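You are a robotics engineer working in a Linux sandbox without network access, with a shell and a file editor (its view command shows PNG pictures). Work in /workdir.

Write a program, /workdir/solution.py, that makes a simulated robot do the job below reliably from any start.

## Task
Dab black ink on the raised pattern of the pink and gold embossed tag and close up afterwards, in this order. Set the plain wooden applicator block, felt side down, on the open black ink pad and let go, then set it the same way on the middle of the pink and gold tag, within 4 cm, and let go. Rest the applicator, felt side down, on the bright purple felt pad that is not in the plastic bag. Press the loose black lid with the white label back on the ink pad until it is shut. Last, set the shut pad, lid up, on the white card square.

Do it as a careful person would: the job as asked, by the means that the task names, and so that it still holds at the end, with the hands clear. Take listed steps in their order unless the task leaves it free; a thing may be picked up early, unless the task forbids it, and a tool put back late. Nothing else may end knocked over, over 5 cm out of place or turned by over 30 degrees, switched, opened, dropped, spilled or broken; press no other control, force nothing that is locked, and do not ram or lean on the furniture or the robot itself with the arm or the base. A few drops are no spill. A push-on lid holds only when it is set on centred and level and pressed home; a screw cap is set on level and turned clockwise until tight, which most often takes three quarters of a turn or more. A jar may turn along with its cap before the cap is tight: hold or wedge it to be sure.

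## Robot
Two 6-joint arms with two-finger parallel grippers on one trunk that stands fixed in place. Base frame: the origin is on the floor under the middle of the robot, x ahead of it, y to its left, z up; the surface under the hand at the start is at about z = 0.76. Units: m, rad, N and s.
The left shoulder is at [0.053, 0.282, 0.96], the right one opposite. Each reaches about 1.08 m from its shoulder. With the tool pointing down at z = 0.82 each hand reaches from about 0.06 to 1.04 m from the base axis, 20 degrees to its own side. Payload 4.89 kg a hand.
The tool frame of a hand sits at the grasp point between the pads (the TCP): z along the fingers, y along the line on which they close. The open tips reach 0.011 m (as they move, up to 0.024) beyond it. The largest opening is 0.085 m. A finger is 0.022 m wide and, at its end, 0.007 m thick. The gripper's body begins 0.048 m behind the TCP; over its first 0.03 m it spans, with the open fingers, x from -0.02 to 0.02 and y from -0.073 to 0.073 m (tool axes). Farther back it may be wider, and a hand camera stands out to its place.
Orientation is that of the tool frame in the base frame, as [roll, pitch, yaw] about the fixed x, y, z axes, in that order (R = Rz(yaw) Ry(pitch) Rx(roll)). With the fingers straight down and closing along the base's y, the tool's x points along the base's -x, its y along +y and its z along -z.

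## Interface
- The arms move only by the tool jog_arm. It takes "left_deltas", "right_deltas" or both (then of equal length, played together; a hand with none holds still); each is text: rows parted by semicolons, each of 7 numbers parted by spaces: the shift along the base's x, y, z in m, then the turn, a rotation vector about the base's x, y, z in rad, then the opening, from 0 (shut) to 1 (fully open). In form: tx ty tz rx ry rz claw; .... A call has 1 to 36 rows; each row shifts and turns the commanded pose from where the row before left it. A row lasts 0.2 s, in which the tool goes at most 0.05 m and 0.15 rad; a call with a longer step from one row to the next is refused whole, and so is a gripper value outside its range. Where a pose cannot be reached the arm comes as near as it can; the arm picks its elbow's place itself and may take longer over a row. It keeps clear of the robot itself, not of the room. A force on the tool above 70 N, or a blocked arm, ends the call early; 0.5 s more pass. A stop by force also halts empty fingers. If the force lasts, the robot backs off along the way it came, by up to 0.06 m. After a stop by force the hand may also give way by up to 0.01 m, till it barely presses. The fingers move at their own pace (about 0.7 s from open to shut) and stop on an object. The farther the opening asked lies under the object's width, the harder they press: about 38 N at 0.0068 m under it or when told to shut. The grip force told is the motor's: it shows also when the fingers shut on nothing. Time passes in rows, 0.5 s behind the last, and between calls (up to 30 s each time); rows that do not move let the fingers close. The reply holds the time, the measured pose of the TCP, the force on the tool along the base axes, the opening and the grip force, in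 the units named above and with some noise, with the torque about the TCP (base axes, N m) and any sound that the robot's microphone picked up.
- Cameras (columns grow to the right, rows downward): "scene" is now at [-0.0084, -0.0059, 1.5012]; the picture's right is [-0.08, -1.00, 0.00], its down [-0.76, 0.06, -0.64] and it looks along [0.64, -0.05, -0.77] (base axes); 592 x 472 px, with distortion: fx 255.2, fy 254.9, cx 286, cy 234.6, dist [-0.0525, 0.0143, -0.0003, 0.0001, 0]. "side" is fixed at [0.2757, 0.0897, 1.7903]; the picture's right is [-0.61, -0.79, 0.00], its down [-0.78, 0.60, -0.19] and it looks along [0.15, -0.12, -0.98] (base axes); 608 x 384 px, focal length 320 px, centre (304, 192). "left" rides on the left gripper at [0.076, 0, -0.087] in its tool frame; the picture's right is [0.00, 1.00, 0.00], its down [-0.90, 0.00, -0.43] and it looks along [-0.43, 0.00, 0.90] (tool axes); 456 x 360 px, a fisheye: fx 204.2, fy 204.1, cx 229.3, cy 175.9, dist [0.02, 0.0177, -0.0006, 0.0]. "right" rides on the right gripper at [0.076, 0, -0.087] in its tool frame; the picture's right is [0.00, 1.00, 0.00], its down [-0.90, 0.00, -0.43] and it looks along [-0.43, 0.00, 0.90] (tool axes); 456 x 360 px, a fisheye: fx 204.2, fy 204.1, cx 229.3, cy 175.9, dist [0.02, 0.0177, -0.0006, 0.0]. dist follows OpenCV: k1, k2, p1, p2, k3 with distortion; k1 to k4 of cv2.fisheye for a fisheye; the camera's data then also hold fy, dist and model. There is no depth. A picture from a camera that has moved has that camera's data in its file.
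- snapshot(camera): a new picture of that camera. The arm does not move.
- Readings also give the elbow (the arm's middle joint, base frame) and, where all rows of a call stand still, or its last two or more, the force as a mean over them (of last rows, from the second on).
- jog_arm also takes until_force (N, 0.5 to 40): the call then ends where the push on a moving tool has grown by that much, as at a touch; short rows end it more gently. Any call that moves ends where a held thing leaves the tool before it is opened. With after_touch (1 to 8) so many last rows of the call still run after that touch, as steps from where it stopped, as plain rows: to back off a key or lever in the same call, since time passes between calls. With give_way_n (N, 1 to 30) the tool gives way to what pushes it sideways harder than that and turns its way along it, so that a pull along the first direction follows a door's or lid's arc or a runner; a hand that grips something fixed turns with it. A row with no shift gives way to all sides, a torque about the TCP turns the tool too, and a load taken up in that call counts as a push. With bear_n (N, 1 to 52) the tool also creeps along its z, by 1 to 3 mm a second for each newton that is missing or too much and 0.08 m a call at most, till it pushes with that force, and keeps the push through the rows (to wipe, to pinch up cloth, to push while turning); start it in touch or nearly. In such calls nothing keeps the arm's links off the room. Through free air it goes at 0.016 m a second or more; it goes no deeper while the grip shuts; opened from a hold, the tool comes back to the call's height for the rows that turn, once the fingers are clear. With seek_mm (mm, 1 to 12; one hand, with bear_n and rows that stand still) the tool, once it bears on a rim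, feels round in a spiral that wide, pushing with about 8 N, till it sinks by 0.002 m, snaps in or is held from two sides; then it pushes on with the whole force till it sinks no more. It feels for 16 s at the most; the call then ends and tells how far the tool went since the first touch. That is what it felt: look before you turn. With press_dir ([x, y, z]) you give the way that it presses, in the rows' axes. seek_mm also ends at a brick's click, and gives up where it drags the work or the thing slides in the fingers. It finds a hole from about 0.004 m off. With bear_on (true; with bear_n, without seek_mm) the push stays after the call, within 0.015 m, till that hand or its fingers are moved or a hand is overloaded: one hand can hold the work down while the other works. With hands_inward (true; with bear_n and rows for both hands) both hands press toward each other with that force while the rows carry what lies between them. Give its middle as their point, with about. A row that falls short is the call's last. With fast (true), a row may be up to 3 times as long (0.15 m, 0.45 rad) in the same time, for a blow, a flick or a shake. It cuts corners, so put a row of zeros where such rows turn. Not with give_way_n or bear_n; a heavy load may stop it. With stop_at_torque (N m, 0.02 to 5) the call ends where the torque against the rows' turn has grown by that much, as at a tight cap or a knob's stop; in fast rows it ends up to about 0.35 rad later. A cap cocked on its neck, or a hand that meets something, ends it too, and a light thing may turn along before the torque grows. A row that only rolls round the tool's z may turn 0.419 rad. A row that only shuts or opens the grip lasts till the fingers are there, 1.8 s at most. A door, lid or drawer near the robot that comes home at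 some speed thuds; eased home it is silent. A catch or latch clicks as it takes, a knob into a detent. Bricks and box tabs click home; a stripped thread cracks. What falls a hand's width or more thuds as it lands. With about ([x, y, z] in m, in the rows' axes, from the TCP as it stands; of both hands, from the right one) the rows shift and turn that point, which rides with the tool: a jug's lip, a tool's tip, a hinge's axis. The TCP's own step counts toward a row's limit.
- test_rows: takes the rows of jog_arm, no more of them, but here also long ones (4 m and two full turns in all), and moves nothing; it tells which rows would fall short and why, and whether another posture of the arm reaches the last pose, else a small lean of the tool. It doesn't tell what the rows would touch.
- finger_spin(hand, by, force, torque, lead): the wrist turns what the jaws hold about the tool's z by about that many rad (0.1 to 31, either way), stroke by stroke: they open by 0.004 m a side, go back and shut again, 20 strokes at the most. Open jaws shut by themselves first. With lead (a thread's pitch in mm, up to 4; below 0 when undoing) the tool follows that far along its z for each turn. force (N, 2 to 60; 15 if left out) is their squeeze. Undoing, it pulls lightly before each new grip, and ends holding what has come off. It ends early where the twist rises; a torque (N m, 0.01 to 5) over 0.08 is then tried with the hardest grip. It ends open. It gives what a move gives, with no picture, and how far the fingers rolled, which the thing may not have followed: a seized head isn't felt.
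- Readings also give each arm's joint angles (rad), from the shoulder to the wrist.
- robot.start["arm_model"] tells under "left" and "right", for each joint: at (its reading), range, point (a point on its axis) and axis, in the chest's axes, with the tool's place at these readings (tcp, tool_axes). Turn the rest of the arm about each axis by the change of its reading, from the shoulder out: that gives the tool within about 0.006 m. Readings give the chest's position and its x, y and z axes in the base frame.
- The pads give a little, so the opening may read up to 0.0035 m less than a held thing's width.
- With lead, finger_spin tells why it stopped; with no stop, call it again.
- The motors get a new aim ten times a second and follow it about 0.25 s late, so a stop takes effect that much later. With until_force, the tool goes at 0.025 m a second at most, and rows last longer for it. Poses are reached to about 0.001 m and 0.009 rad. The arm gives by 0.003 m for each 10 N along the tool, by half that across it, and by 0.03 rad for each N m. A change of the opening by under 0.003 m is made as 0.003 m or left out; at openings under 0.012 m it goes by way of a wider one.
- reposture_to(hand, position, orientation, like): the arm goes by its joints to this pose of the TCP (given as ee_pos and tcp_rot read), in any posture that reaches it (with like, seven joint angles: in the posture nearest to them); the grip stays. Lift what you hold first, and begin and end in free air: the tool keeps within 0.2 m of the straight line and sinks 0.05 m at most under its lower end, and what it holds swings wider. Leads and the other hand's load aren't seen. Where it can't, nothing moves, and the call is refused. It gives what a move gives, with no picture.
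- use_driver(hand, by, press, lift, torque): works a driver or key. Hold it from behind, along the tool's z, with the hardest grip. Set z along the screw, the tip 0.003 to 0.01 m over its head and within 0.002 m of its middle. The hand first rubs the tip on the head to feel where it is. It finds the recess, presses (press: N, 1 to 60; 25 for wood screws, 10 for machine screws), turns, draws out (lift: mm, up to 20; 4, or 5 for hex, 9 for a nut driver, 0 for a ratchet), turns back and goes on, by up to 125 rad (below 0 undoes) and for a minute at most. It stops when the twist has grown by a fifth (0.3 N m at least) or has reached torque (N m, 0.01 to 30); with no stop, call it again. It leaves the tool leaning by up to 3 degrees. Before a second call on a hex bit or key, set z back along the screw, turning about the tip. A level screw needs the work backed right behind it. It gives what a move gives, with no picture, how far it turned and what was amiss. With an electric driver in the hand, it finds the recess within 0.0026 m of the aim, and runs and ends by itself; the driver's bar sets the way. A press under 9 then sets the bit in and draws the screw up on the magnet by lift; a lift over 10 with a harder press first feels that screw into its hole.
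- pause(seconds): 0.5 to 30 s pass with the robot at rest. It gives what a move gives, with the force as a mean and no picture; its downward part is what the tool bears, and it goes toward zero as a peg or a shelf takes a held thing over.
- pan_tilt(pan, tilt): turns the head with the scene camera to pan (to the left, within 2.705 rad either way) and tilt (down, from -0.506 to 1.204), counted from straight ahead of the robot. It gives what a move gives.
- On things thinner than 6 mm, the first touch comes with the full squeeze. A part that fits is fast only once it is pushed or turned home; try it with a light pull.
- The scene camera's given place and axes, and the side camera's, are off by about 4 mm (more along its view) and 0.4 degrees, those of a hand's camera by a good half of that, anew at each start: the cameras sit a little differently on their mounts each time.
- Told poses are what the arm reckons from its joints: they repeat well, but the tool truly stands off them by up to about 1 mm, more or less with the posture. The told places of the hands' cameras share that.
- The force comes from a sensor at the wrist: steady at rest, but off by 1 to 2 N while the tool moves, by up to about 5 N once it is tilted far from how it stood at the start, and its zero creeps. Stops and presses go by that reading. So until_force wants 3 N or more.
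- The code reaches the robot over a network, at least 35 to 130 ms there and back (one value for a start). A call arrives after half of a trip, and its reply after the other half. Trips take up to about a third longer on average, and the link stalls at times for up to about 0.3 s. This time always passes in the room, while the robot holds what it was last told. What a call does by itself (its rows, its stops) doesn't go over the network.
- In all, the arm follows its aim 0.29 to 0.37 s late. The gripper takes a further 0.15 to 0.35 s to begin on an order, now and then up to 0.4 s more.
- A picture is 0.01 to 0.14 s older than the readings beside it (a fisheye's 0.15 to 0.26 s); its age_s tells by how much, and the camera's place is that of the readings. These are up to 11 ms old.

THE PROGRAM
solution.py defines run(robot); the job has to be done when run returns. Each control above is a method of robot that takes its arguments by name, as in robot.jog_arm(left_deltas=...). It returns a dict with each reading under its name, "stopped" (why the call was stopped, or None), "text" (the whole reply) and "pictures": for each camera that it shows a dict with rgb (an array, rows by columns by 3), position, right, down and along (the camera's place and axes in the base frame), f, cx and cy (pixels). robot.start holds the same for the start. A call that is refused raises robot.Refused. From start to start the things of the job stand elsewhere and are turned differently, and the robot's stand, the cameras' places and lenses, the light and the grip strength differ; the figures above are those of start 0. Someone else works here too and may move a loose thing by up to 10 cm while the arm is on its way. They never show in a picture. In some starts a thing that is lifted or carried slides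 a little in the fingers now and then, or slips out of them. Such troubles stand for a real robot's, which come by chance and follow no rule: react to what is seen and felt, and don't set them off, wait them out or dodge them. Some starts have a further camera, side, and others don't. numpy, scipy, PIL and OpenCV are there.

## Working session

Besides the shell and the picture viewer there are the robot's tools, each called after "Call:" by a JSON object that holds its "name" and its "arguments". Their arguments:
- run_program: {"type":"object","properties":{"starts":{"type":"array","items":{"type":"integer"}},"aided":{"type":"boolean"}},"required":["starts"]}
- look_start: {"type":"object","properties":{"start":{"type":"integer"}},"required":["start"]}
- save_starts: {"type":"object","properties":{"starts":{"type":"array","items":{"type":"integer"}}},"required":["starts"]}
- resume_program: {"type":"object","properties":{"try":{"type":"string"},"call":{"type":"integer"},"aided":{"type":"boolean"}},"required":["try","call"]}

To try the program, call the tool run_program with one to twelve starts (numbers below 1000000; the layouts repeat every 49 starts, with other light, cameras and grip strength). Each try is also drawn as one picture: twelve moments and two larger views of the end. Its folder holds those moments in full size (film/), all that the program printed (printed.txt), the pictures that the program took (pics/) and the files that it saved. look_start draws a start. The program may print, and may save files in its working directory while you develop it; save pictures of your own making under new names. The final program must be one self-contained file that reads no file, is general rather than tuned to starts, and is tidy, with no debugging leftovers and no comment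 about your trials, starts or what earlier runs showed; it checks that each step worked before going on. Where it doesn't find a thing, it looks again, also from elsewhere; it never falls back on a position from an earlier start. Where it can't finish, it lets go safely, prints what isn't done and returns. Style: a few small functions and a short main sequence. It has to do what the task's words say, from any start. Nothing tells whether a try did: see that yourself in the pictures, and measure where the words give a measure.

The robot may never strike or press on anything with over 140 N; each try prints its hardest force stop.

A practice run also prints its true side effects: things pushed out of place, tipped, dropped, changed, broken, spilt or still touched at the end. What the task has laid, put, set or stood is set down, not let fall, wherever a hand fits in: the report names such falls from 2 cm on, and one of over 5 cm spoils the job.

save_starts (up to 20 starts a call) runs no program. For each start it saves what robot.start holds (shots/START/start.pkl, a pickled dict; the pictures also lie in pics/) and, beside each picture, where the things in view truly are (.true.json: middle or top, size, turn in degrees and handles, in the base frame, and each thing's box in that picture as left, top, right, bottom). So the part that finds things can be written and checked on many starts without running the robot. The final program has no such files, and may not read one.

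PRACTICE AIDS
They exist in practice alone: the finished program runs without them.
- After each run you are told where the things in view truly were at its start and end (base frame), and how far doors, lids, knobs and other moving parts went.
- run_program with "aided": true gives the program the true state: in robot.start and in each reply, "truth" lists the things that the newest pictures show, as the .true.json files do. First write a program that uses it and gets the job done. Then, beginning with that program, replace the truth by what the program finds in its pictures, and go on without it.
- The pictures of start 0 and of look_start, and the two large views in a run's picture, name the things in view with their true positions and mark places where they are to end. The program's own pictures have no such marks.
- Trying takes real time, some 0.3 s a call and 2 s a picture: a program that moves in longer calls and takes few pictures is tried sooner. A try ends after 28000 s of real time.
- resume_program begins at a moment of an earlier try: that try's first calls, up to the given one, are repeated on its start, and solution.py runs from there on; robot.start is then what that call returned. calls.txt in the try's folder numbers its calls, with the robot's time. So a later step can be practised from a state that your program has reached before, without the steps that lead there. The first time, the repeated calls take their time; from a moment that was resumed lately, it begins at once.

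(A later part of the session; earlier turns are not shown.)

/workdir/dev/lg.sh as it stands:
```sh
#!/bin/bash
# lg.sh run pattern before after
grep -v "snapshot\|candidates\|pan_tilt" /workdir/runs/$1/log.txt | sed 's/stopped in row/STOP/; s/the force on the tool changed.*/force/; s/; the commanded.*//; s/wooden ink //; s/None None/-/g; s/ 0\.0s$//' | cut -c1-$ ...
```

Call:
{"name": "run_program", "arguments": {"starts": [234,235,236,237,238,239,240,241,242,243,244,248], "aided": true}}

```text
start 234: the program ran to its end; ended at 209 s after 96 calls; force stops 0; side effects: none; picture: runs/053_start234/film.png
truly, at the start (base frame, m): wooden ink applicator middle [0.933, 0.11, 0.773], turned 45.0 degrees; black ink pad middle [0.612, -0.078, 0.768], turned 120.0 degrees; inked embossed tag middle [0.338, 0.234, 0.761], turned -170.0 degrees; purple felt pad middle [0.866, 0.124, 0.761], its own corners [[0.841, 0.131, 0.761], [0.866, 0.103, 0.761], [0.886, 0.113, 0.761], [0.868, 0.147, 0.761]], 100% lying open; white mount board square middle [0.432, -0.298, 0.761], turned -106.0 degrees; press lever middle [0.818, -0.385, 0.997], turned to -0.0 degrees (shut 0.0, open 80.0); upper die middle [0.762, -0.385, 0.848], slid to -0.0 (shut 0.0, open 0.038); fluted lid middle [0.621, 0.339, 0.78], turned -120.0 degrees; embossed silver tag middle [0.755, -0.099, 0.761], turned -82.0 degrees; smooth foil tag middle [0.78, -0.211, 0.761], turned -94.0 degrees; embossing powder jar middle [0.621, 0.339, 0.771], turned -120.0 degrees; embossing press middle [0.77, -0.385, 0.837], turned -90.0 degrees; stained craft sheet middle [0.698, 0.125, 0.76], its own corners [[0.552, 0.226, 0.76], [0.566, 0.006, 0.76], [0.844, 0.024, 0.76], [0.83, 0.244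, 0.76]], 100% lying open; ink pad lid middle [0.42, 0.0, 0.766], turned -90.0 degrees; lamp head middle [0.735, 0.398, 1.303], turned to -0.0 degrees (shut -30.0, open 30.0); green felt pad middle [0.744, 0.335, 0.77], its own corners [[0.723, 0.345, 0.766], [0.739, 0.313, 0.771], [0.764, 0.323, 0.774], [0.751, 0.357, 0.77]], 100% lying open
truly, at the end (base frame, m): wooden ink applicator middle [0.871, 0.122, 0.776], turned 128.0 degrees; black ink pad middle [0.432, -0.3, 0.77], turned -16.0 degrees; inked embossed tag middle [0.338, 0.234, 0.761], turned -170.0 degrees; purple felt pad middle [0.866, 0.125, 0.761], its own corners [[0.841, 0.133, 0.764], [0.865, 0.103, 0.761], [0.885, 0.113, 0.761], [0.868, 0.147, 0.761]], 100% lying open; white mount board square middle [0.432, -0.298, 0.761], turned -106.0 degrees; ink pad lid middle [0.432, -0.3, 0.777], turned 164.0 degrees; fluted lid middle [0.621, 0.339, 0.78], turned -120.0 degrees; embossing powder jar middle [0.621, 0.339, 0.771], turned -120.0 degrees; foil tape roll middle [0.706, 0.397, 0.768], turned -90.0 degrees; upper die middle [0.762, -0.385, 0.848], slid to -0.0 (shut 0.0, open 0.038)
truly, parts that move: press lever turns from 0 (shut) to 80 (open) degrees: -0 at the start, -0 to -0 on the way, -0 at the end; upper die slides from 0 (shut) to 38 (open) mm: -0 at the start, -0 to -0 on the way, -0 at the end; lamp head turns from -30 (shut) to 30 (open) degrees: -0 at the start, -0 to -0 on the way, -0 at the end; heat tool switch slides from 0 (shut) to 10 (open) mm: 0 at the start, 0 to 0 on the way, 0 at the end

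start 235: the program ran to its end; ended at 369 s after 160 calls; force stops 0; side effects: none; picture: runs/053_start235/film.png
truly, at the start (base frame, m): wooden ink applicator middle [1.028, 0.043, 0.773], turned 165.0 degrees; black ink pad middle [0.557, -0.308, 0.768], turned -20.0 degrees; inked embossed tag middle [0.531, 0.356, 0.761], turned 50.0 degrees; purple felt pad middle [0.916, 0.074, 0.761], its own corners [[0.891, 0.081, 0.761], [0.916, 0.053, 0.761], [0.936, 0.063, 0.761], [0.918, 0.097, 0.761]], 100% lying open; white mount board square middle [0.359, -0.258, 0.761], turned 156.0 degrees; upper die middle [0.812, -0.435, 0.848], slid to -0.0 (shut 0.0, open 0.038); fluted lid middle [0.671, 0.289, 0.78], turned -120.0 degrees; press lever middle [0.868, -0.435, 0.997], turned to -0.0 degrees (shut 0.0, open 80.0); embossing powder jar middle [0.671, 0.289, 0.771], turned -120.0 degrees; embossing press middle [0.82, -0.435, 0.837], turned -90.0 degrees; ink pad lid middle [0.47, -0.05, 0.766], turned -90.0 degrees; smooth foil tag middle [0.83, -0.261, 0.761], turned -94.0 degrees; stained craft sheet middle [0.748, 0.075, 0.76], its own corners [[0.602, 0.176, 0.76], [0.616, -0.044, 0.76], [0.894, -0.026, 0.76], [0.88, 0.194, 0.76]], 100% lying open; embossed silver tag middle [0.805, -0.149, 0.761], turned -82.0 degrees; green felt pad middle [0.794, 0.285, 0.77], its own corners [[0.773, 0.295, 0.766], [0.789, 0.263, 0.771], [0.813, 0.273, 0.774], [0.801, 0.307, 0.77]], 100% lying open; foil tape roll middle [0.756, 0.347, 0.768], turned -90.0 degrees
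truly, at the end (base frame, m): wooden ink applicator middle [0.917, 0.071, 0.776], turned 129.0 degrees; black ink pad middle [0.358, -0.257, 0.77], turned 66.0 degrees; inked embossed tag middle [0.531, 0.356, 0.761], turned 50.0 degrees; purple felt pad middle [0.916, 0.074, 0.761], its own corners [[0.891, 0.081, 0.761], [0.916, 0.053, 0.761], [0.936, 0.063, 0.761], [0.918, 0.097, 0.761]], 100% lying open; white mount board square middle [0.359, -0.258, 0.761], turned 156.0 degrees; ink pad lid middle [0.358, -0.257, 0.777], turned -114.0 degrees; fluted lid middle [0.671, 0.289, 0.78], turned -120.0 degrees
truly, parts that move: upper die slides from 0 (shut) to 38 (open) mm: -0 at the start, -0 to -0 on the way, -0 at the end; press lever turns from 0 (shut) to 80 (open) degrees: -0 at the start, -0 to -0 on the way, -0 at the end
Could not shut the ink pad: the lid did not snap in

start 236: the program ran to its end; ended at 240 s after 104 calls; force stops 0; side effects: none; picture: runs/053_start236/film.png
truly, at the start (base frame, m): wooden ink applicator middle [0.697, -0.014, 0.773], turned 128.0 degrees; black ink pad middle [0.57, -0.159, 0.768], turned 91.0 degrees; inked embossed tag middle [0.375, 0.287, 0.761], turned -125.0 degrees; purple felt pad middle [0.866, 0.074, 0.761], its own corners [[0.841, 0.081, 0.761], [0.866, 0.053, 0.761], [0.886, 0.063, 0.761], [0.868, 0.097, 0.761]], 100% lying open; white mount board square middle [0.309, -0.326, 0.761], turned 42.0 degrees; press lever middle [0.818, -0.435, 0.997], turned to -0.0 degrees (shut 0.0, open 80.0); upper die middle [0.762, -0.435, 0.848], slid to -0.0 (shut 0.0, open 0.038); embossing press middle [0.77, -0.435, 0.837], turned -90.0 degrees; fluted lid middle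 [0.621, 0.289, 0.78], turned -120.0 degrees; embossing powder jar middle [0.621, 0.289, 0.771], turned -120.0 degrees; lamp head middle [0.735, 0.348, 1.303], turned to -0.0 degrees (shut -30.0, open 30.0); smooth foil tag middle [0.78, -0.261, 0.761], turned -94.0 degrees; green felt pad middle [0.744, 0.285, 0.77], its own corners [[0.722, 0.296, 0.766], [0.739, 0.263, 0.771], [0.763, 0.273, 0.774], [0.75, 0.307, 0.77]], 100% lying open; tan felt pad middle [0.74, 0.287, 0.767], its own corners [[0.722, 0.303, 0.763], [0.734, 0.266, 0.768], [0.757, 0.273, 0.771], [0.749, 0.309, 0.766]], 100% lying open; foil tape roll middle [0.706, 0.347, 0.768], turned -90.0 degrees; clean felt pad middle [0.752, 0.279, 0.767], its own corners [[0.742, 0.293, 0.764], [0.739, 0.264, 0.766], [0.762, 0.265, 0.769], [0.767, 0.294, 0.769]], 100% lying open
truly, at the end (base frame, m): wooden ink applicator middle [0.866, 0.069, 0.776], turned 128.0 degrees; black ink pad middle [0.307, -0.325, 0.77], turned 42.0 degrees; inked embossed tag middle [0.375, 0.286, 0.761], turned -124.0 degrees; purple felt pad middle [0.866, 0.075, 0.761], its own corners [[0.842, 0.084, 0.761], [0.865, 0.054, 0.761], [0.885, 0.063, 0.761], [0.869, 0.098, 0.761]], 100% lying open; white mount board square middle [0.309, -0.326, 0.761], turned 42.0 degrees; ink pad lid middle [0.307, -0.325, 0.777], turned -138.0 degrees; fluted lid middle [0.621, 0.289, 0.78], turned -120.0 degrees; embossing powder jar middle [0.621, 0.289, 0.771], turned -120.0 degrees; upper die middle [0.762, -0.435, 0.848], slid to -0.0 (shut 0.0, open 0.038)
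truly, parts that move: press lever turns from 0 (shut) to 80 (open) degrees: -0 at the start, -0 to -0 on the way, -0 at the end; upper die slides from 0 (shut) to 38 (open) mm: -0 at the start, -0 to -0 on the way, -0 at the end; lamp head turns from -30 (shut) to 30 (open) degrees: -0 at the start, -0 to -0 on the way, -0 at the end; heat tool switch slides from 0 (shut) to 10 (open) mm: 0 at the start, 0 to 0 on the way, 0 at the end

start 237: the program ran to its end; ended at 251 s after 107 calls; force stops 0; side effects: none; picture: runs/053_start237/film.png
truly, at the start (base frame, m): wooden ink applicator middle [0.84, 0.003, 0.773], turned 15.0 degrees; black ink pad middle [0.669, -0.106, 0.768], turned 111.0 degrees; inked embossed tag middle [0.406, 0.152, 0.761], turned -135.0 degrees; purple felt pad middle [0.916, 0.074, 0.761], its own corners [[0.891, 0.081, 0.761], [0.916, 0.053, 0.761], [0.936, 0.063, 0.761], [0.918, 0.097, 0.761]], 100% lying open; white mount board square middle [0.483, -0.272, 0.761], turned 39.0 degrees; press lever middle [0.868, -0.435, 0.997], turned to -0.0 degrees (shut 0.0, open 80.0); upper die middle [0.812, -0.435, 0.848], slid to -0.0 (shut 0.0, open 0.038); fluted lid middle [0.671, 0.289, 0.78], turned -120.0 degrees; lamp head middle [0.785, 0.348, 1.303], turned to -0.0 degrees (shut -30.0, open 30.0); embossing powder jar middle [0.671, 0.289, 0.771], turned -120.0 degrees; smooth foil tag middle [0.83, -0.261, 0.761], turned -94.0 degrees; foil tape roll middle [0.756, 0.347, 0.768], turned -90.0 degrees; embossing press middle [0.82, -0.435, 0.837], turned -90.0 degrees; green felt pad middle [0.794, 0.285, 0.77], its own corners [[0.773, 0.295, 0.766], [0.789, 0.263, 0.771], [0.813, 0.273, 0.774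], [0.801, 0.307, 0.77]], 100% lying open; embossed silver tag middle [0.805, -0.149, 0.761], turned -82.0 degrees; tan felt pad middle [0.79, 0.287, 0.767], its own corners [[0.772, 0.303, 0.763], [0.784, 0.266, 0.768], [0.807, 0.273, 0.771], [0.799, 0.309, 0.766]], 100% lying open
truly, at the end (base frame, m): wooden ink applicator middle [0.919, 0.074, 0.776], turned 129.0 degrees; black ink pad middle [0.482, -0.274, 0.77], turned 39.0 degrees; inked embossed tag middle [0.407, 0.152, 0.761], turned -135.0 degrees; purple felt pad middle [0.916, 0.074, 0.761], its own corners [[0.891, 0.081, 0.761], [0.916, 0.053, 0.761], [0.936, 0.063, 0.761], [0.918, 0.097, 0.761]], 100% lying open; white mount board square middle [0.483, -0.272, 0.761], turned 39.0 degrees; ink pad lid middle [0.482, -0.274, 0.777], turned -141.0 degrees; fluted lid middle [0.671, 0.289, 0.78], turned -120.0 degrees
truly, parts that move: press lever turns from 0 (shut) to 80 (open) degrees: -0 at the start, -0 to -0 on the way, -0 at the end; upper die slides from 0 (shut) to 38 (open) mm: -0 at the start, -0 to -0 on the way, -0 at the end; lamp head turns from -30 (shut) to 30 (open) degrees: -0 at the start, -0 to -0 on the way, -0 at the end; heat tool switch slides from 0 (shut) to 10 (open) mm: 0 at the start, 0 to 0 on the way, 0 at the end

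start 238: the program ran to its end; ended at 268 s after 107 calls; force stops 0; side effects: none; picture: runs/053_start238/film.png
truly, at the start (base frame, m): wooden ink applicator middle [0.803, 0.129, 0.773], turned 171.0 degrees; black ink pad middle [0.637, -0.22, 0.768], turned 34.0 degrees; inked embossed tag middle [0.518, 0.27, 0.761], turned 21.0 degrees; purple felt pad middle [0.916, 0.124, 0.761], its own corners [[0.891, 0.131, 0.761], [0.916, 0.103, 0.761], [0.936, 0.113, 0.761], [0.918, 0.147, 0.761]], 100% lying open; white mount board square middle [0.394, -0.319, 0.761], turned -137.0 degrees; fluted lid middle [0.671, 0.339, 0.78], turned -120.0 degrees; embossing powder jar middle [0.671, 0.339, 0.771], turned -120.0 degrees; stained craft sheet middle [0.748, 0.125, 0.761], its own corners [[0.602, 0.226, 0.76], [0.616, 0.006, 0.76], [0.894, 0.024, 0.76], [0.88, 0.244, 0.76]], 100% lying open; green felt pad middle [0.794, 0.335, 0.77], its own corners [[0.773, 0.345, 0.766], [0.789, 0.313, 0.771], [0.814, 0.323, 0.774], [0.801, 0.357, 0.77]], 100% lying open; tan felt pad middle [0.79, 0.337, 0.767], its own corners [[0.772, 0.353, 0.763], [0.784, 0.316, 0.768], [0.807, 0.323, 0.771], [0.799, 0.359, 0.766]], 100% lying open; clean felt pad middle [0.795, 0.327, 0.763], its own corners [[0.785, 0.348, 0.762], [0.771, 0.326, 0.764], [0.805, 0.306, 0.765], [0.82, 0.328, 0.762]], 100% lying open; foil tape roll middle [0.756, 0.397, 0.768], turned -90.0 degrees; speckled grey felt pad middle [0.826, 0.245, 0.762], its own corners [[0.803, 0.261, 0.761], [0.804, 0.232, 0.762], [0.848, 0.229, 0.762], [0.848, 0.258, 0.761]], 100% lying open; magenta felt pad middle [0.807, 0.359, 0.765], its own corners [[0.798, 0.372, 0.762], [0.785, 0.352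, 0.762], [0.817, 0.344, 0.767], [0.829, 0.366, 0.768]], 100% lying open; black felt pad middle [0.844, 0.208, 0.762], its own corners [[0.825, 0.223, 0.762], [0.825, 0.195, 0.762], [0.861, 0.192, 0.762], [0.867, 0.222, 0.762]], 100% lying open; ink pad lid middle [0.47, 0.0, 0.766], turned -90.0 degrees
truly, at the end (base frame, m): wooden ink applicator middle [0.918, 0.119, 0.776], turned 128.0 degrees; black ink pad middle [0.392, -0.32, 0.77], turned 44.0 degrees; inked embossed tag middle [0.518, 0.27, 0.761], turned 21.0 degrees; purple felt pad middle [0.916, 0.124, 0.761], its own corners [[0.891, 0.131, 0.761], [0.916, 0.103, 0.761], [0.936, 0.113, 0.761], [0.918, 0.147, 0.761]], 100% lying open; white mount board square middle [0.394, -0.319, 0.761], turned -137.0 degrees; ink pad lid middle [0.392, -0.32, 0.777], turned -136.0 degrees; fluted lid middle [0.671, 0.339, 0.78], turned -120.0 degrees; embossing powder jar middle [0.671, 0.339, 0.771], turned -120.0 degrees
truly, parts that move: press lever turns from 0 (shut) to 80 (open) degrees: -0 at the start, -0 to -0 on the way, -0 at the end; upper die slides from 0 (shut) to 38 (open) mm: -0 at the start, -0 to -0 on the way, -0 at the end; heat tool switch slides from 0 (shut) to 10 (open) mm: 0 at the start, 0 to 0 on the way, 0 at the end

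start 239: the program ran to its end; ended at 232 s after 103 calls; force stops 0; side effects: none; picture: runs/053_start239/film.png
truly, at the start (base frame, m): wooden ink applicator middle [0.943, 0.066, 0.773], turned 149.0 degrees; black ink pad middle [0.614, -0.104, 0.768], turned 69.0 degrees; inked embossed tag middle [0.387, 0.319, 0.761], turned -102.0 degrees; purple felt pad middle [0.916, 0.124, 0.761], its own corners [[0.891, 0.131, 0.761], [0.916, 0.103, 0.761], [0.936, 0.113, 0.761], [0.918, 0.147, 0.761]], 100% lying open; white mount board square middle [0.404, -0.158, 0.761], turned -142.0 degrees; fluted lid middle [0.671, 0.339, 0.78], turned -120.0 degrees; embossing powder jar middle [0.671, 0.339, 0.771], turned -120.0 degrees; ink pad lid middle [0.47, 0.0, 0.766], turned -90.0 degrees; lamp head middle [0.785, 0.398, 1.303], turned to -0.0 degrees (shut -30.0, open 30.0); embossed silver tag middle [0.805, -0.099, 0.761], turned -82.0 degrees; foil tape roll middle [0.756, 0.397, 0.768], turned -90.0 degrees; smooth foil tag middle [0.83, -0.211, 0.761], turned -94.0 degrees; green felt pad middle [0.794, 0.335, 0.77], its own corners [[0.773, 0.345, 0.766], [0.789, 0.313, 0.771], [0.814, 0.323, 0.774], [0.801, 0.357, 0.77]], 100% lying open; clean felt pad middle [0.795, 0.327, 0.763], its own corners [[0.785, 0.348, 0.762], [0.771, 0.326, 0.764], [0.805, 0.306, 0.765], [0.82, 0.328, 0.762]], 100% lying open; clean felt pad middle [0.802, 0.329, 0.767], its own corners [[0.792, 0.343, 0.764], [0.789, 0.314, 0.766], [0.812, 0.314, 0.769], [0.817, 0.344, 0.769]], 100% lying open; upper die middle [0.812, -0.385, 0.848], slid to -0.0 (shut 0.0, open 0.038)
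truly, at the end (base frame, m): wooden ink applicator middle [0.918, 0.119, 0.776], turned 129.0 degrees; black ink pad middle [0.405, -0.16, 0.77], turned 39.0 degrees; inked embossed tag middle [0.387, 0.319, 0.761], turned -102.0 degrees; purple felt pad middle [0.916, 0.124, 0.761], its own corners [[0.891, 0.131, 0.761], [0.916, 0.103, 0.761], [0.936, 0.113, 0.761], [0.918, 0.147, 0.761]], 100% lying open; white mount board square middle [0.404, -0.158, 0.761], turned -142.0 degrees; fluted lid middle [0.671, 0.339, 0.78], turned -120.0 degrees; ink pad lid middle [0.405, -0.16, 0.777], turned -141.0 degrees; embossing powder jar middle [0.671, 0.339, 0.771], turned -120.0 degrees
truly, parts that move: lamp head turns from -30 (shut) to 30 (open) degrees: -0 at the start, -0 to -0 on the way, -0 at the end; upper die slides from 0 (shut) to 38 (open) mm: -0 at the start, -0 to -0 on the way, -0 at the end; press lever turns from 0 (shut) to 80 (open) degrees: -0 at the start, -0 to -0 on the way, -0 at the end; heat tool switch slides from 0 (shut) to 10 (open) mm: 0 at the start, 0 to 0 on the way, 0 at the end

start 240: the program ran to its end; ended at 298 s after 125 calls; force stops 0; side effects: none; picture: runs/053_start240/film.png
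truly, at the start (base frame, m): wooden ink applicator middle [0.824, 0.074, 0.773], turned 132.0 degrees; black ink pad middle [0.618, -0.233, 0.768], turned 166.0 degrees; inked embossed tag middle [0.446, 0.381, 0.761], turned -125.0 degrees; purple felt pad middle [0.916, 0.124, 0.761], its own corners [[0.891, 0.131, 0.761], [0.916, 0.103, 0.761], [0.936, 0.113, 0.761], [0.918, 0.147, 0.761]], 100% lying open; white mount board square middle [0.461, -0.291, 0.761], turned 48.0 degrees; upper die middle [0.812, -0.385, 0.848], slid to -0.0 (shut 0.0, open 0.038); press lever middle [0.868, -0.385, 0.997], turned to -0.0 degrees (shut 0.0, open 80.0); embossing press middle [0.82, -0.385, 0.837], turned -90.0 degrees; fluted lid middle [0.671, 0.339, 0.78], turned -120.0 degrees; smooth foil tag middle [0.83, -0.211, 0.761], turned -94.0 degrees; embossing powder jar middle [0.671, 0.339, 0.771], turned -120.0 degrees; stained craft sheet middle [0.748, 0.125, 0.761], its own corners [[0.602, 0.226, 0.76], [0.616, 0.006, 0.76], [0.894, 0.024, 0.762], [0.88, 0.244, 0.76]], 100% lying open; embossed silver tag middle [0.805, -0.099, 0.761], turned -82.0 degrees; green felt pad middle [0.794, 0.335, 0.77], its own corners [[0.773, 0.345, 0.766], [0.789, 0.313, 0.771], [0.814, 0.323, 0.774], [0.801, 0.357, 0.77]], 100% lying open; tan felt pad middle [0.79, 0.337, 0.767], its own corners [[0.772, 0.353, 0.763], [0.784, 0.316, 0.768], [0.807, 0.323, 0.771], [0.799, 0.359, 0.766]], 100% lying open; clean felt pad middle [0.795, 0.327, 0.763], its own corners [[0.785, 0.348, 0.762], [0.771, 0.326, 0.764], [0.805, 0.306, 0.765], [0.82, 0.328, 0.762]], 100% lying open
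truly, at the end (base frame, m): wooden ink applicator middle [0.917, 0.121, 0.776], turned 128.0 degrees; black ink pad middle [0.407, -0.352, 0.77], turned -132.0 degrees; inked embossed tag middle [0.446, 0.381, 0.761], turned -125.0 degrees; purple felt pad middle [0.916, 0.124, 0.761], its own corners [[0.891, 0.131, 0.761], [0.916, 0.103, 0.761], [0.936, 0.113, 0.761], [0.918, 0.147, 0.761]], 100% lying open; white mount board square middle [0.406, -0.35, 0.761], turned 48.0 degrees; ink pad lid middle [0.407, -0.352, 0.777], turned -132.0 degrees; fluted lid middle [0.671, 0.339, 0.78], turned -120.0 degrees; embossing powder jar middle [0.671, 0.339, 0.771], turned -120.0 degrees
truly, parts that move: upper die slides from 0 (shut) to 38 (open) mm: -0 at the start, -0 to -0 on the way, -0 at the end; press lever turns from 0 (shut) to 80 (open) degrees: -0 at the start, -0 to -0 on the way, -0 at the end; heat tool switch slides from 0 (shut) to 10 (open) mm: 0 at the start, 0 to 0 on the way, 0 at the end
Could not set the ink pad on the card: stopped in row 6 (right hand): the held thing left the tool; the commanded pose is now the measured one

start 241: the program ran to its end; ended at 237 s after 101 calls; force stops 0; side effects: none; picture: runs/053_start241/film.png
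truly, at the start (base frame, m): wooden ink applicator middle [0.744, 0.307, 0.773], turned -51.0 degrees; black ink pad middle [0.635, -0.011, 0.768], turned 67.0 degrees; inked embossed tag middle [0.561, 0.434, 0.761], turned 26.0 degrees; purple felt pad middle [0.966, 0.174, 0.761], its own corners [[0.941, 0.181, 0.761], [0.966, 0.153, 0.761], [0.986, 0.163, 0.761], [0.968, 0.197, 0.761]], 100% lying open; white mount board square middle [0.536, -0.176, 0.761], turned -171.0 degrees; ink pad lid middle [0.52, 0.05, 0.766], turned -90.0 degrees; fluted lid middle [0.721, 0.389, 0.78], turned -120.0 degrees; embossing powder jar middle [0.721, 0.389, 0.771], turned -120.0 degrees; foil tape roll middle [0.806, 0.447, 0.768], turned -90.0 degrees; embossed silver tag middle [0.855, -0.049, 0.761], turned -82.0 degrees; lamp head middle [0.835, 0.447, 1.303], turned to -0.0 degrees (shut -30.0, open 30.0); green felt pad middle [0.844, 0.385, 0.77], its own corners [[0.823, 0.395, 0.766], [0.839, 0.363, 0.771], [0.864, 0.373, 0.774], [0.851, 0.407, 0.77]], 100% lying open; smooth foil tag middle [0.88, -0.161, 0.761], turned -94.0 degrees; clean felt pad middle [0.845, 0.377, 0.763], its own corners [[0.835, 0.398, 0.762], [0.821, 0.376, 0.764], [0.855, 0.356, 0.765], [0.87, 0.378, 0.762]], 100% lying open; upper die middle [0.862, -0.335, 0.848], slid to -0.0 (shut 0.0, open 0.038); clean felt pad middle [0.852, 0.379, 0.767], its own corners [[0.842, 0.393, 0.764], [0.839, 0.364, 0.766], [0.862, 0.364, 0.769], [0.867, 0.394, 0.769]], 100% lying open
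truly, at the end (base frame, m): wooden ink applicator middle [0.97, 0.173, 0.776], turned 129.0 degrees; black ink pad middle [0.535, -0.175, 0.77], turned 8.0 degrees; inked embossed tag middle [0.56, 0.434, 0.761], turned 27.0 degrees; purple felt pad middle [0.966, 0.174, 0.761], its own corners [[0.941, 0.181, 0.761], [0.966, 0.153, 0.761], [0.986, 0.163, 0.761], [0.968, 0.197, 0.761]], 100% lying open; white mount board square middle [0.536, -0.176, 0.761], turned -171.0 degrees; fluted lid middle [0.721, 0.389, 0.78], turned -120.0 degrees; ink pad lid middle [0.535, -0.175, 0.777], turned -171.0 degrees; embossing powder jar middle [0.721, 0.389, 0.771], turned -120.0 degrees
truly, parts that move: lamp head turns from -30 (shut) to 30 (open) degrees: -0 at the start, -0 to -0 on the way, -0 at the end; upper die slides from 0 (shut) to 38 (open) mm: -0 at the start, -0 to -0 on the way, -0 at the end; press lever turns from 0 (shut) to 80 (open) degrees: -0 at the start, -0 to -0 on the way, -0 at the end

start 242: the program ran to its end; ended at 243 s after 105 calls; force stops 0; side effects: none; picture: runs/053_start242/film.png
truly, at the start (base frame, m): wooden ink applicator middle [0.766, 0.145, 0.773], turned -173.0 degrees; black ink pad middle [0.615, -0.138, 0.768], turned 171.0 degrees; inked embossed tag middle [0.488, 0.173, 0.761], turned -150.0 degrees; purple felt pad middle [0.916, 0.074, 0.761], its own corners [[0.891, 0.081, 0.761], [0.916, 0.053, 0.761], [0.936, 0.063, 0.761], [0.918, 0.097, 0.761]], 100% lying open; white mount board square middle [0.484, -0.203, 0.761], turned -90.0 degrees; fluted lid middle [0.671, 0.289, 0.78], turned -120.0 degrees; embossing powder jar middle [0.671, 0.289, 0.771], turned -120.0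 degrees; press lever middle [0.868, -0.435, 0.997], turned to -0.0 degrees (shut 0.0, open 80.0); upper die middle [0.812, -0.435, 0.848], slid to -0.0 (shut 0.0, open 0.038); foil tape roll middle [0.756, 0.347, 0.768], turned -90.0 degrees; green felt pad middle [0.794, 0.285, 0.77], its own corners [[0.773, 0.295, 0.766], [0.789, 0.263, 0.771], [0.813, 0.273, 0.774], [0.801, 0.307, 0.77]], 100% lying open; tan felt pad middle [0.79, 0.287, 0.767], its own corners [[0.772, 0.303, 0.763], [0.784, 0.266, 0.768], [0.807, 0.273, 0.771], [0.799, 0.309, 0.766]], 100% lying open; clean felt pad middle [0.795, 0.277, 0.763], its own corners [[0.785, 0.298, 0.762], [0.771, 0.276, 0.764], [0.805, 0.256, 0.765], [0.82, 0.278, 0.762]], 100% lying open; clean felt pad middle [0.802, 0.279, 0.767], its own corners [[0.792, 0.293, 0.764], [0.789, 0.264, 0.766], [0.812, 0.264, 0.769], [0.817, 0.294, 0.769]], 100% lying open; smooth foil tag middle [0.83, -0.261, 0.761], turned -94.0 degrees; magenta felt pad middle [0.807, 0.309, 0.765], its own corners [[0.798, 0.322, 0.762], [0.785, 0.302, 0.762], [0.817, 0.294, 0.767], [0.829, 0.316, 0.768]], 100% lying open
truly, at the end (base frame, m): wooden ink applicator middle [0.918, 0.072, 0.776], turned 129.0 degrees; black ink pad middle [0.483, -0.201, 0.77], turned -180.0 degrees; inked embossed tag middle [0.488, 0.173, 0.761], turned -149.0 degrees; purple felt pad middle [0.916, 0.074, 0.761], its own corners [[0.891, 0.081, 0.761], [0.916, 0.053, 0.761], [0.936, 0.063, 0.761], [0.918, 0.097, 0.761]], 100% lying open; white mount board square middle [0.484, -0.203, 0.761], turned -90.0 degrees; ink pad lid middle [0.483, -0.201, 0.777], turned 180.0 degrees; fluted lid middle [0.671, 0.289, 0.78], turned -120.0 degrees
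truly, parts that move: press lever turns from 0 (shut) to 80 (open) degrees: -0 at the start, -0 to -0 on the way, -0 at the end; upper die slides from 0 (shut) to 38 (open) mm: -0 at the start, -0 to -0 on the way, -0 at the end; heat tool switch slides from 0 (shut) to 10 (open) mm: 0 at the start, 0 to 0 on the way, 0 at the end

start 243: the program ran to its end; ended at 263 s after 107 calls; force stops 0; side effects: none; picture: runs/053_start243/film.png
truly, at the start (base frame, m): wooden ink applicator middle [0.814, 0.044, 0.773], turned -13.0 degrees; black ink pad middle [0.608, -0.238, 0.768], turned 65.0 degrees; inked embossed tag middle [0.483, 0.259, 0.761], turned -6.0 degrees; purple felt pad middle [0.966, 0.074, 0.761], its own corners [[0.941, 0.081, 0.761], [0.966, 0.053, 0.761], [0.986, 0.063, 0.761], [0.968, 0.097, 0.761]], 100% lying open; white mount board square middle [0.423, -0.149, 0.761], turned 0.0 degrees; fluted lid middle [0.721, 0.289, 0.78], turned -120.0 degrees; embossing powder jar middle [0.721, 0.289, 0.771], turned -120.0 degrees; stained craft sheet middle [0.798, 0.075, 0.761], its own corners [[0.652, 0.176, 0.76], [0.666, -0.044, 0.76], [0.944, -0.026, 0.76], [0.93, 0.194, 0.76]], 100% lying open; green felt pad middle [0.844, 0.285, 0.77], its own corners [[0.823, 0.295, 0.766], [0.839, 0.263, 0.771], [0.863, 0.273, 0.774], [0.851, 0.307, 0.77]], 100% lying open; tan felt pad middle [0.84, 0.287, 0.767], its own corners [[0.822, 0.303, 0.763], [0.834, 0.266, 0.768], [0.857, 0.273, 0.771], [0.849, 0.309, 0.766]], 100% lying open; clean felt pad middle [0.845, 0.277, 0.763], its own corners [[0.835, 0.298, 0.762], [0.821, 0.276, 0.764], [0.855, 0.256, 0.765], [0.87, 0.278, 0.762]], 100% lying open; foil tape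 roll middle [0.806, 0.347, 0.768], turned -90.0 degrees; ink pad lid middle [0.52, -0.05, 0.766], turned -90.0 degrees; speckled grey felt pad middle [0.876, 0.195, 0.762], its own corners [[0.853, 0.211, 0.761], [0.854, 0.182, 0.762], [0.898, 0.179, 0.762], [0.898, 0.208, 0.761]], 100% lying open; magenta felt pad middle [0.857, 0.309, 0.765], its own corners [[0.848, 0.322, 0.762], [0.835, 0.302, 0.762], [0.867, 0.294, 0.767], [0.879, 0.316, 0.768]], 100% lying open; black felt pad middle [0.894, 0.158, 0.762], its own corners [[0.875, 0.173, 0.762], [0.875, 0.145, 0.762], [0.911, 0.142, 0.762], [0.917, 0.172, 0.762]], 100% lying open
truly, at the end (base frame, m): wooden ink applicator middle [0.965, 0.07, 0.776], turned -52.0 degrees; black ink pad middle [0.422, -0.148, 0.77], turned 0.0 degrees; inked embossed tag middle [0.484, 0.258, 0.761], turned -6.0 degrees; purple felt pad middle [0.967, 0.074, 0.761], its own corners [[0.941, 0.081, 0.761], [0.967, 0.053, 0.761], [0.986, 0.063, 0.761], [0.968, 0.097, 0.761]], 100% lying open; white mount board square middle [0.423, -0.149, 0.761], turned 0.0 degrees; ink pad lid middle [0.422, -0.148, 0.777], turned -180.0 degrees
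truly, parts that move: upper die slides from 0 (shut) to 38 (open) mm: -0 at the start, -0 to -0 on the way, -0 at the end; press lever turns from 0 (shut) to 80 (open) degrees: -0 at the start, -0 to -0 on the way, -0 at the end

start 244: the program ran to its end; ended at 297 s after 125 calls; force stops 0; side effects: none; picture: runs/053_start244/film.png
truly, at the start (base frame, m): wooden ink applicator middle [0.693, 0.198, 0.773], turned 73.0 degrees; black ink pad middle [0.665, -0.054, 0.768], turned -92.0 degrees; inked embossed tag middle [0.429, 0.185, 0.761], turned 94.0 degrees; purple felt pad middle [0.916, 0.124, 0.761], its own corners [[0.891, 0.131, 0.761], [0.916, 0.103, 0.761], [0.936, 0.113, 0.761], [0.918, 0.147, 0.761]], 100% lying open; white mount board square middle [0.355, -0.286, 0.761], turned -7.0 degrees; press lever middle [0.868, -0.385, 0.997], turned to -0.0 degrees (shut 0.0, open 80.0); upper die middle [0.812, -0.385, 0.848], slid to -0.0 (shut 0.0, open 0.038); embossing press middle [0.82, -0.385, 0.837], turned -90.0 degrees; fluted lid middle [0.671, 0.339, 0.78], turned -120.0 degrees; embossing powder jar middle [0.671, 0.339, 0.771], turned -120.0 degrees; smooth foil tag middle [0.83, -0.211, 0.761], turned -94.0 degrees; ink pad lid middle [0.47, 0.0, 0.766], turned -90.0 degrees; embossed silver tag middle [0.805, -0.099, 0.761], turned -82.0 degrees; stained craft sheet middle [0.748, 0.125, 0.76], its own corners [[0.602, 0.226, 0.76], [0.616, 0.006, 0.76], [0.894, 0.024, 0.76], [0.88, 0.244, 0.76]], 100% lying open; foil tape roll middle [0.756, 0.397, 0.768], turned -90.0 degrees; green felt pad middle [0.794, 0.335, 0.77], its own corners [[0.773, 0.345, 0.766], [0.789, 0.313, 0.771], [0.814, 0.323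, 0.774], [0.801, 0.357, 0.77]], 100% lying open
truly, at the end (base frame, m): wooden ink applicator middle [0.919, 0.124, 0.776], turned 129.0 degrees; black ink pad middle [0.356, -0.288, 0.77], turned 173.0 degrees; inked embossed tag middle [0.429, 0.185, 0.761], turned 94.0 degrees; purple felt pad middle [0.916, 0.124, 0.761], its own corners [[0.891, 0.131, 0.761], [0.916, 0.102, 0.761], [0.936, 0.113, 0.761], [0.918, 0.147, 0.761]], 100% lying open; white mount board square middle [0.355, -0.286, 0.761], turned -7.0 degrees; ink pad lid middle [0.356, -0.288, 0.777], turned 173.0 degrees; fluted lid middle [0.671, 0.339, 0.78], turned -120.0 degrees; embossing powder jar middle [0.671, 0.339, 0.771], turned -120.0 degrees
truly, parts that move: press lever turns from 0 (shut) to 80 (open) degrees: -0 at the start, -0 to -0 on the way, -0 at the end; upper die slides from 0 (shut) to 38 (open) mm: -0 at the start, -0 to -0 on the way, -0 at the end; heat tool switch slides from 0 (shut) to 10 (open) mm: 0 at the start, 0 to 0 on the way, 0 at the end
Could not set the ink pad on the card: stopped in row 5 (right hand): the held thing left the tool; the commanded pose is now the measured one

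start 248: the program ran to its end; ended at 239 s after 103 calls; force stops 0; side effects: none; picture: runs/053_start248/film.png
truly, at the start (base frame, m): wooden ink applicator middle [0.722, 0.247, 0.773], turned -29.0 degrees; black ink pad middle [0.559, -0.065, 0.768], turned -94.0 degrees; inked embossed tag middle [0.411, 0.383, 0.761], turned -142.0 degrees; purple felt pad middle [0.916, 0.124, 0.761], its own corners [[0.891, 0.131, 0.761], [0.916, 0.103, 0.761], [0.936, 0.113, 0.761], [0.918, 0.147, 0.761]], 100% lying open; white mount board square middle [0.469, -0.35, 0.761], turned -52.0 degrees; fluted lid middle [0.671, 0.339, 0.78], turned -120.0 degrees; embossing powder jar middle [0.671, 0.339, 0.771], turned -120.0 degrees; ink pad lid middle [0.47, 0.0, 0.766], turned -90.0 degrees; lamp head middle [0.785, 0.398, 1.303], turned to -0.0 degrees (shut -30.0, open 30.0); foil tape roll middle [0.756, 0.397, 0.768], turned -90.0 degrees; press lever middle [0.868, -0.385, 0.997], turned to -0.0 degrees (shut 0.0, open 80.0); green felt pad middle [0.794, 0.335, 0.77], its own corners [[0.773, 0.345, 0.766], [0.789, 0.313, 0.771], [0.814, 0.323, 0.774], [0.801, 0.357, 0.77]], 100% lying open; upper die middle [0.812, -0.385, 0.848], slid to -0.0 (shut 0.0, open 0.038); clean felt pad middle [0.795, 0.327, 0.763], its own corners [[0.785, 0.348, 0.762], [0.771, 0.326, 0.764], [0.805, 0.306, 0.765], [0.82, 0.328, 0.762]], 100% lying open; magenta felt pad middle [0.807, 0.359, 0.765], its own corners [[0.798, 0.372, 0.762], [0.785, 0.352, 0.762], [0.817, 0.344, 0.767], [0.829, 0.366, 0.768]], 100% lying open; embossed silver tag middle [0.805, -0.099, 0.761], turned -82.0 degrees
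truly, at the end (base frame, m): wooden ink applicator middle [0.918, 0.122, 0.776], turned -52.0 degrees; black ink pad middle [0.469, -0.352, 0.77], turned -142.0 degrees; inked embossed tag middle [0.411, 0.383, 0.761], turned -142.0 degrees; purple felt pad middle [0.916, 0.124, 0.761], its own corners [[0.891, 0.131, 0.761], [0.916, 0.103, 0.761], [0.936, 0.113, 0.761], [0.918, 0.147, 0.761]], 100% lying open; white mount board square middle [0.469, -0.35, 0.761], turned -52.0 degrees; ink pad lid middle [0.469, -0.352, 0.777], turned -142.0 degrees; fluted lid middle [0.671, 0.339, 0.78], turned -120.0 degrees; embossing powder jar middle [0.671, 0.339, 0.771], turned -120.0 degrees
truly, parts that move: lamp head turns from -30 (shut) to 30 (open) degrees: -0 at the start, -0 to -0 on the way, -0 at the end; press lever turns from 0 (shut) to 80 (open) degrees: -0 at the start, -0 to -0 on the way, -0 at the end; upper die slides from 0 (shut) to 38 (open) mm: -0 at the start, -0 to -0 on the way, -0 at the end
```

```bash
cd /workdir/dev; W=190 ./lg.sh 053_start240 "PLAN shut ink pad card" 0 22 | head -70
```

```text
   PLAN shut ink pad card right 0.066 [ 0.619 -0.234  0.789 -0.249  0.   ] [ 0.463 -0.293  0.791  0.834  0.   ] 1.57 None 0.3s
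86 r 7  t 216.3 [0.6389, -0.2387, 0.8793] [-14.   -0.5] [-0.1, -0.1, -0.1] 0.085
   recognise shut ink pad [0.619, -0.2343, 0.76, 2.8912] true [0.618, -0.232, 0.76, 2.897] err 2.5 mm -0.3 deg 2.0s
   PLAN shut ink pad card right 0.066 [ 0.619 -0.234  0.789 -0.25   0.   ] [ 0.463 -0.293  0.791  0.834  0.   ] 1.57 None
88 r 4  t 220.3 [0.6186, -0.2339, 0.8192] [-13.9  -0.5] [-0.1, 0.0, 0.3] 0.08
89 r 7 5 t 222.4 [0.6187, -0.2339, 0.7889] [-13.9  -0.5] [-0.3, -0.1, -0.1] 0.08
90 r 1  t 224.5 [0.6188, -0.2338, 0.7891] [-13.9  -0.5] [0.0, 0.0, 0.4] 0.0659
91 r 10  t 226.2 [0.5658, -0.2494, 0.8241] [ 9.6 -0.4] [0.6, 0.2, 0.0] 0.0585 STOP 6 (right hand): the held thing left the tool
   MOVED black ink pad [0.618, -0.233, 0.768] 166.0 -> [0.6, -0.241, 0.768] 160.0 0 None
   MOVED white mount board square [0.461, -0.291, 0.761] 48.0 -> [0.419, -0.336, 0.761] 48.0 0 None
   MOVED ink pad lid [0.618, -0.233, 0.775] 166.0 -> [0.6, -0.241, 0.775] 160.0 0 None
PRINT Could not set the ink pad on the card: STOP 6 (right hand): the held thing left the tool
92 r 1  t 227.3 [0.5658, -0.2491, 0.8243] [ 9.6 -0.4] [0.4, 0.6, 0.0] 0.0803
   MOVED white mount board square [0.419, -0.336, 0.761] 48.0 -> [0.406, -0.35, 0.761] 48.0 0 None
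93 r 2  t 228.4 [0.5656, -0.2493, 0.8639] [ 9.5 -0.4] [0.1, -0.3, -0.4] 0.0803
94 r 15  t 232.1 [0.3601, -0.5198, 1.0001] [-0.1 -0.1] [0.3, 0.2, -0.1] 0.0803
97 r 16  t 237.9 [0.6473, -0.257, 0.8803] [18.5 -0. ] [0.2, 0.0, 0.2] 0.085
   recognise ink pad None true [0.6, -0.241, 0.76, 2.793]  0.2s
99 r 16  t 242.0 [0.3597, -0.5191, 1.0001] [-0.1 -0.1] [-0.1, 0.2, 0.0] 0.085
100 l 24  t 247.5 [0.9677, 0.2121, 0.8793] [-11.   13.6] [0.3, 0.1, -0.5] 0.0846
   recognise ink pad None true [0.6, -0.241, 0.76, 2.793]  0.2s
102 l 24  t 254.9 [0.3598, 0.5193, 0.9994] [-0.3 -0. ] [0.4, -0.6, 0.6] 0.085
103 r 16  t 258.8 [0.6247, -0.259, 0.8797] [18.6  0.1] [-0.5, -0.3, 0.7] 0.085
   recognise shut ink pad [0.6023, -0.2405, 0.76, 2.7955] true [0.6, -0.241, 0.76, 2.793] err 2.4 mm 0.2 deg 1.9s
105 r 8  t 263.2 [0.4299, -0.373, 0.88] [12.1 -0. ] [0.3, 0.1, -0.1] 0.085
   recognise card [0.4073, -0.351, 0.76, 2.4057] true [0.406, -0.35, 0.76, 0.838] err 1.6 mm -0.2 deg 0.1s
   PLAN shut ink pad card right 0.066 [ 0.602 -0.24   0.789 -0.346  0.   ] [ 0.407 -0.351  0.791  0.835  0.   ] 1.57 None 3.8s
107 r 8  t 265.7 [0.6109, -0.2751, 0.8799] [-19.8  -0. ] [0.0, -0.3, 0.3] 0.085
   recognise shut ink pad [0.6022, -0.2417, 0.76, 2.7925] true [0.6, -0.241, 0.76, 2.793] err 2.4 mm -0.0 deg 1.8s
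   PLAN shut ink pad card right 0.066 [ 0.602 -0.242  0.789 -0.349  0.   ] [ 0.407 -0.351  0.791  0.835  0.   ] 1.57 None
109 r 4  t 269.5 [0.6021, -0.2413, 0.8195] [-19.8  -0. ] [0.2, -0.5, 0.8] 0.0803
110 r 7 5 t 271.6 [0.6023, -0.2416, 0.7892] [-19.8  -0. ] [-0.3, 0.0, 0.2] 0.0803
111 r 1  t 273.6 [0.6023, -0.2417, 0.7893] [-19.8   0. ] [0.2, -0.3, 0.6] 0.0659
112 r 11  t 276.6 [0.4234, -0.3325, 0.824] [47.8 -0.1] [0.2, 0.5, -0.5] 0.0659
   MOVED black ink pad [0.6, -0.241, 0.768] 161.0 -> [0.422, -0.334, 0.803] -132.0 0 None
   MOVED ink pad lid [0.6, -0.241, 0.775] 161.0 -> [0.422, -0.334, 0.809] -132.0 0 None
   confirm card [0.4081, -0.3517, 0.76, 2.4057] true [0.406, -0.35, 0.76, 0.838] err 2.7 mm -0.2 deg 0.1s
114 r 2  t 277.8 [0.4081, -0.3513, 0.825] [47.7 -0. ] [0.1, 0.6, 0.1] 0.0659
   MOVED black ink pad [0.422, -0.333, 0.803] -132.0 -> [0.407, -0.352, 0.804] -132.0 0 None
   MOVED ink pad lid [0.422, -0.333, 0.809] -132.0 -> [0.407, -0.352, 0.81] -132.0 0 None
115 r 17 3.5 t 281.9 [0.4086, -0.3514, 0.7925] [47.7 -0. ] [0.0, -0.3, 0.0] 0.0659
   MOVED black ink pad [0.407, -0.352, 0.804] -132.0 -> [0.407, -0.353, 0.771] -132.0 0 None
   MOVED ink pad lid [0.407, -0.352, 0.81] -132.0 -> [0.407, -0.353, 0.778] -132.0 0 None
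116 r 16 3.5 t 283.4 [0.408, -0.3514, 0.7912] [47.7 -0. ] [0.9, 0.1, 1.1] 0.0659 STOP 5 (right hand): force
117 r 1  t 285.1 [0.408, -0.3514, 0.7912] [47.7 -0. ] [0.6, -0.3, 0.3] 0.0803
118 r 2  t 286.1 [0.4078, -0.3513, 0.8313] [47.7  0.1] [-0.1, 0.2, -0.3] 0.0803
119 r 4  t 287.6 [0.4437, -0.3566, 0.8793] [47.7 -0. ] [-0.7, -0.1, 0.4] 0.085
   recognise shut ink pad [0.4084, -0.3509, 0.762, 3.984] true [0.407, -0.352, 0.762, -2.304] err 1.8 mm 0.3 deg 1.8s
   recognise card None true [0.406, -0.35, 0.76, 0.838]  0.1s
121 r 8  t 291.9 [0.6304, -0.2632, 0.88] [18.2 -0.1] [-0.1, -0.4, -0.1] 0.085
   recognise ink pad None true [0.407, -0.352, 0.762, -2.304]  0.2s
123 r 16  t 296.1 [0.3598, -0.5198, 1.0] [-0.1  0.1] [0.3, -0.1, 0.4] 0.085
```

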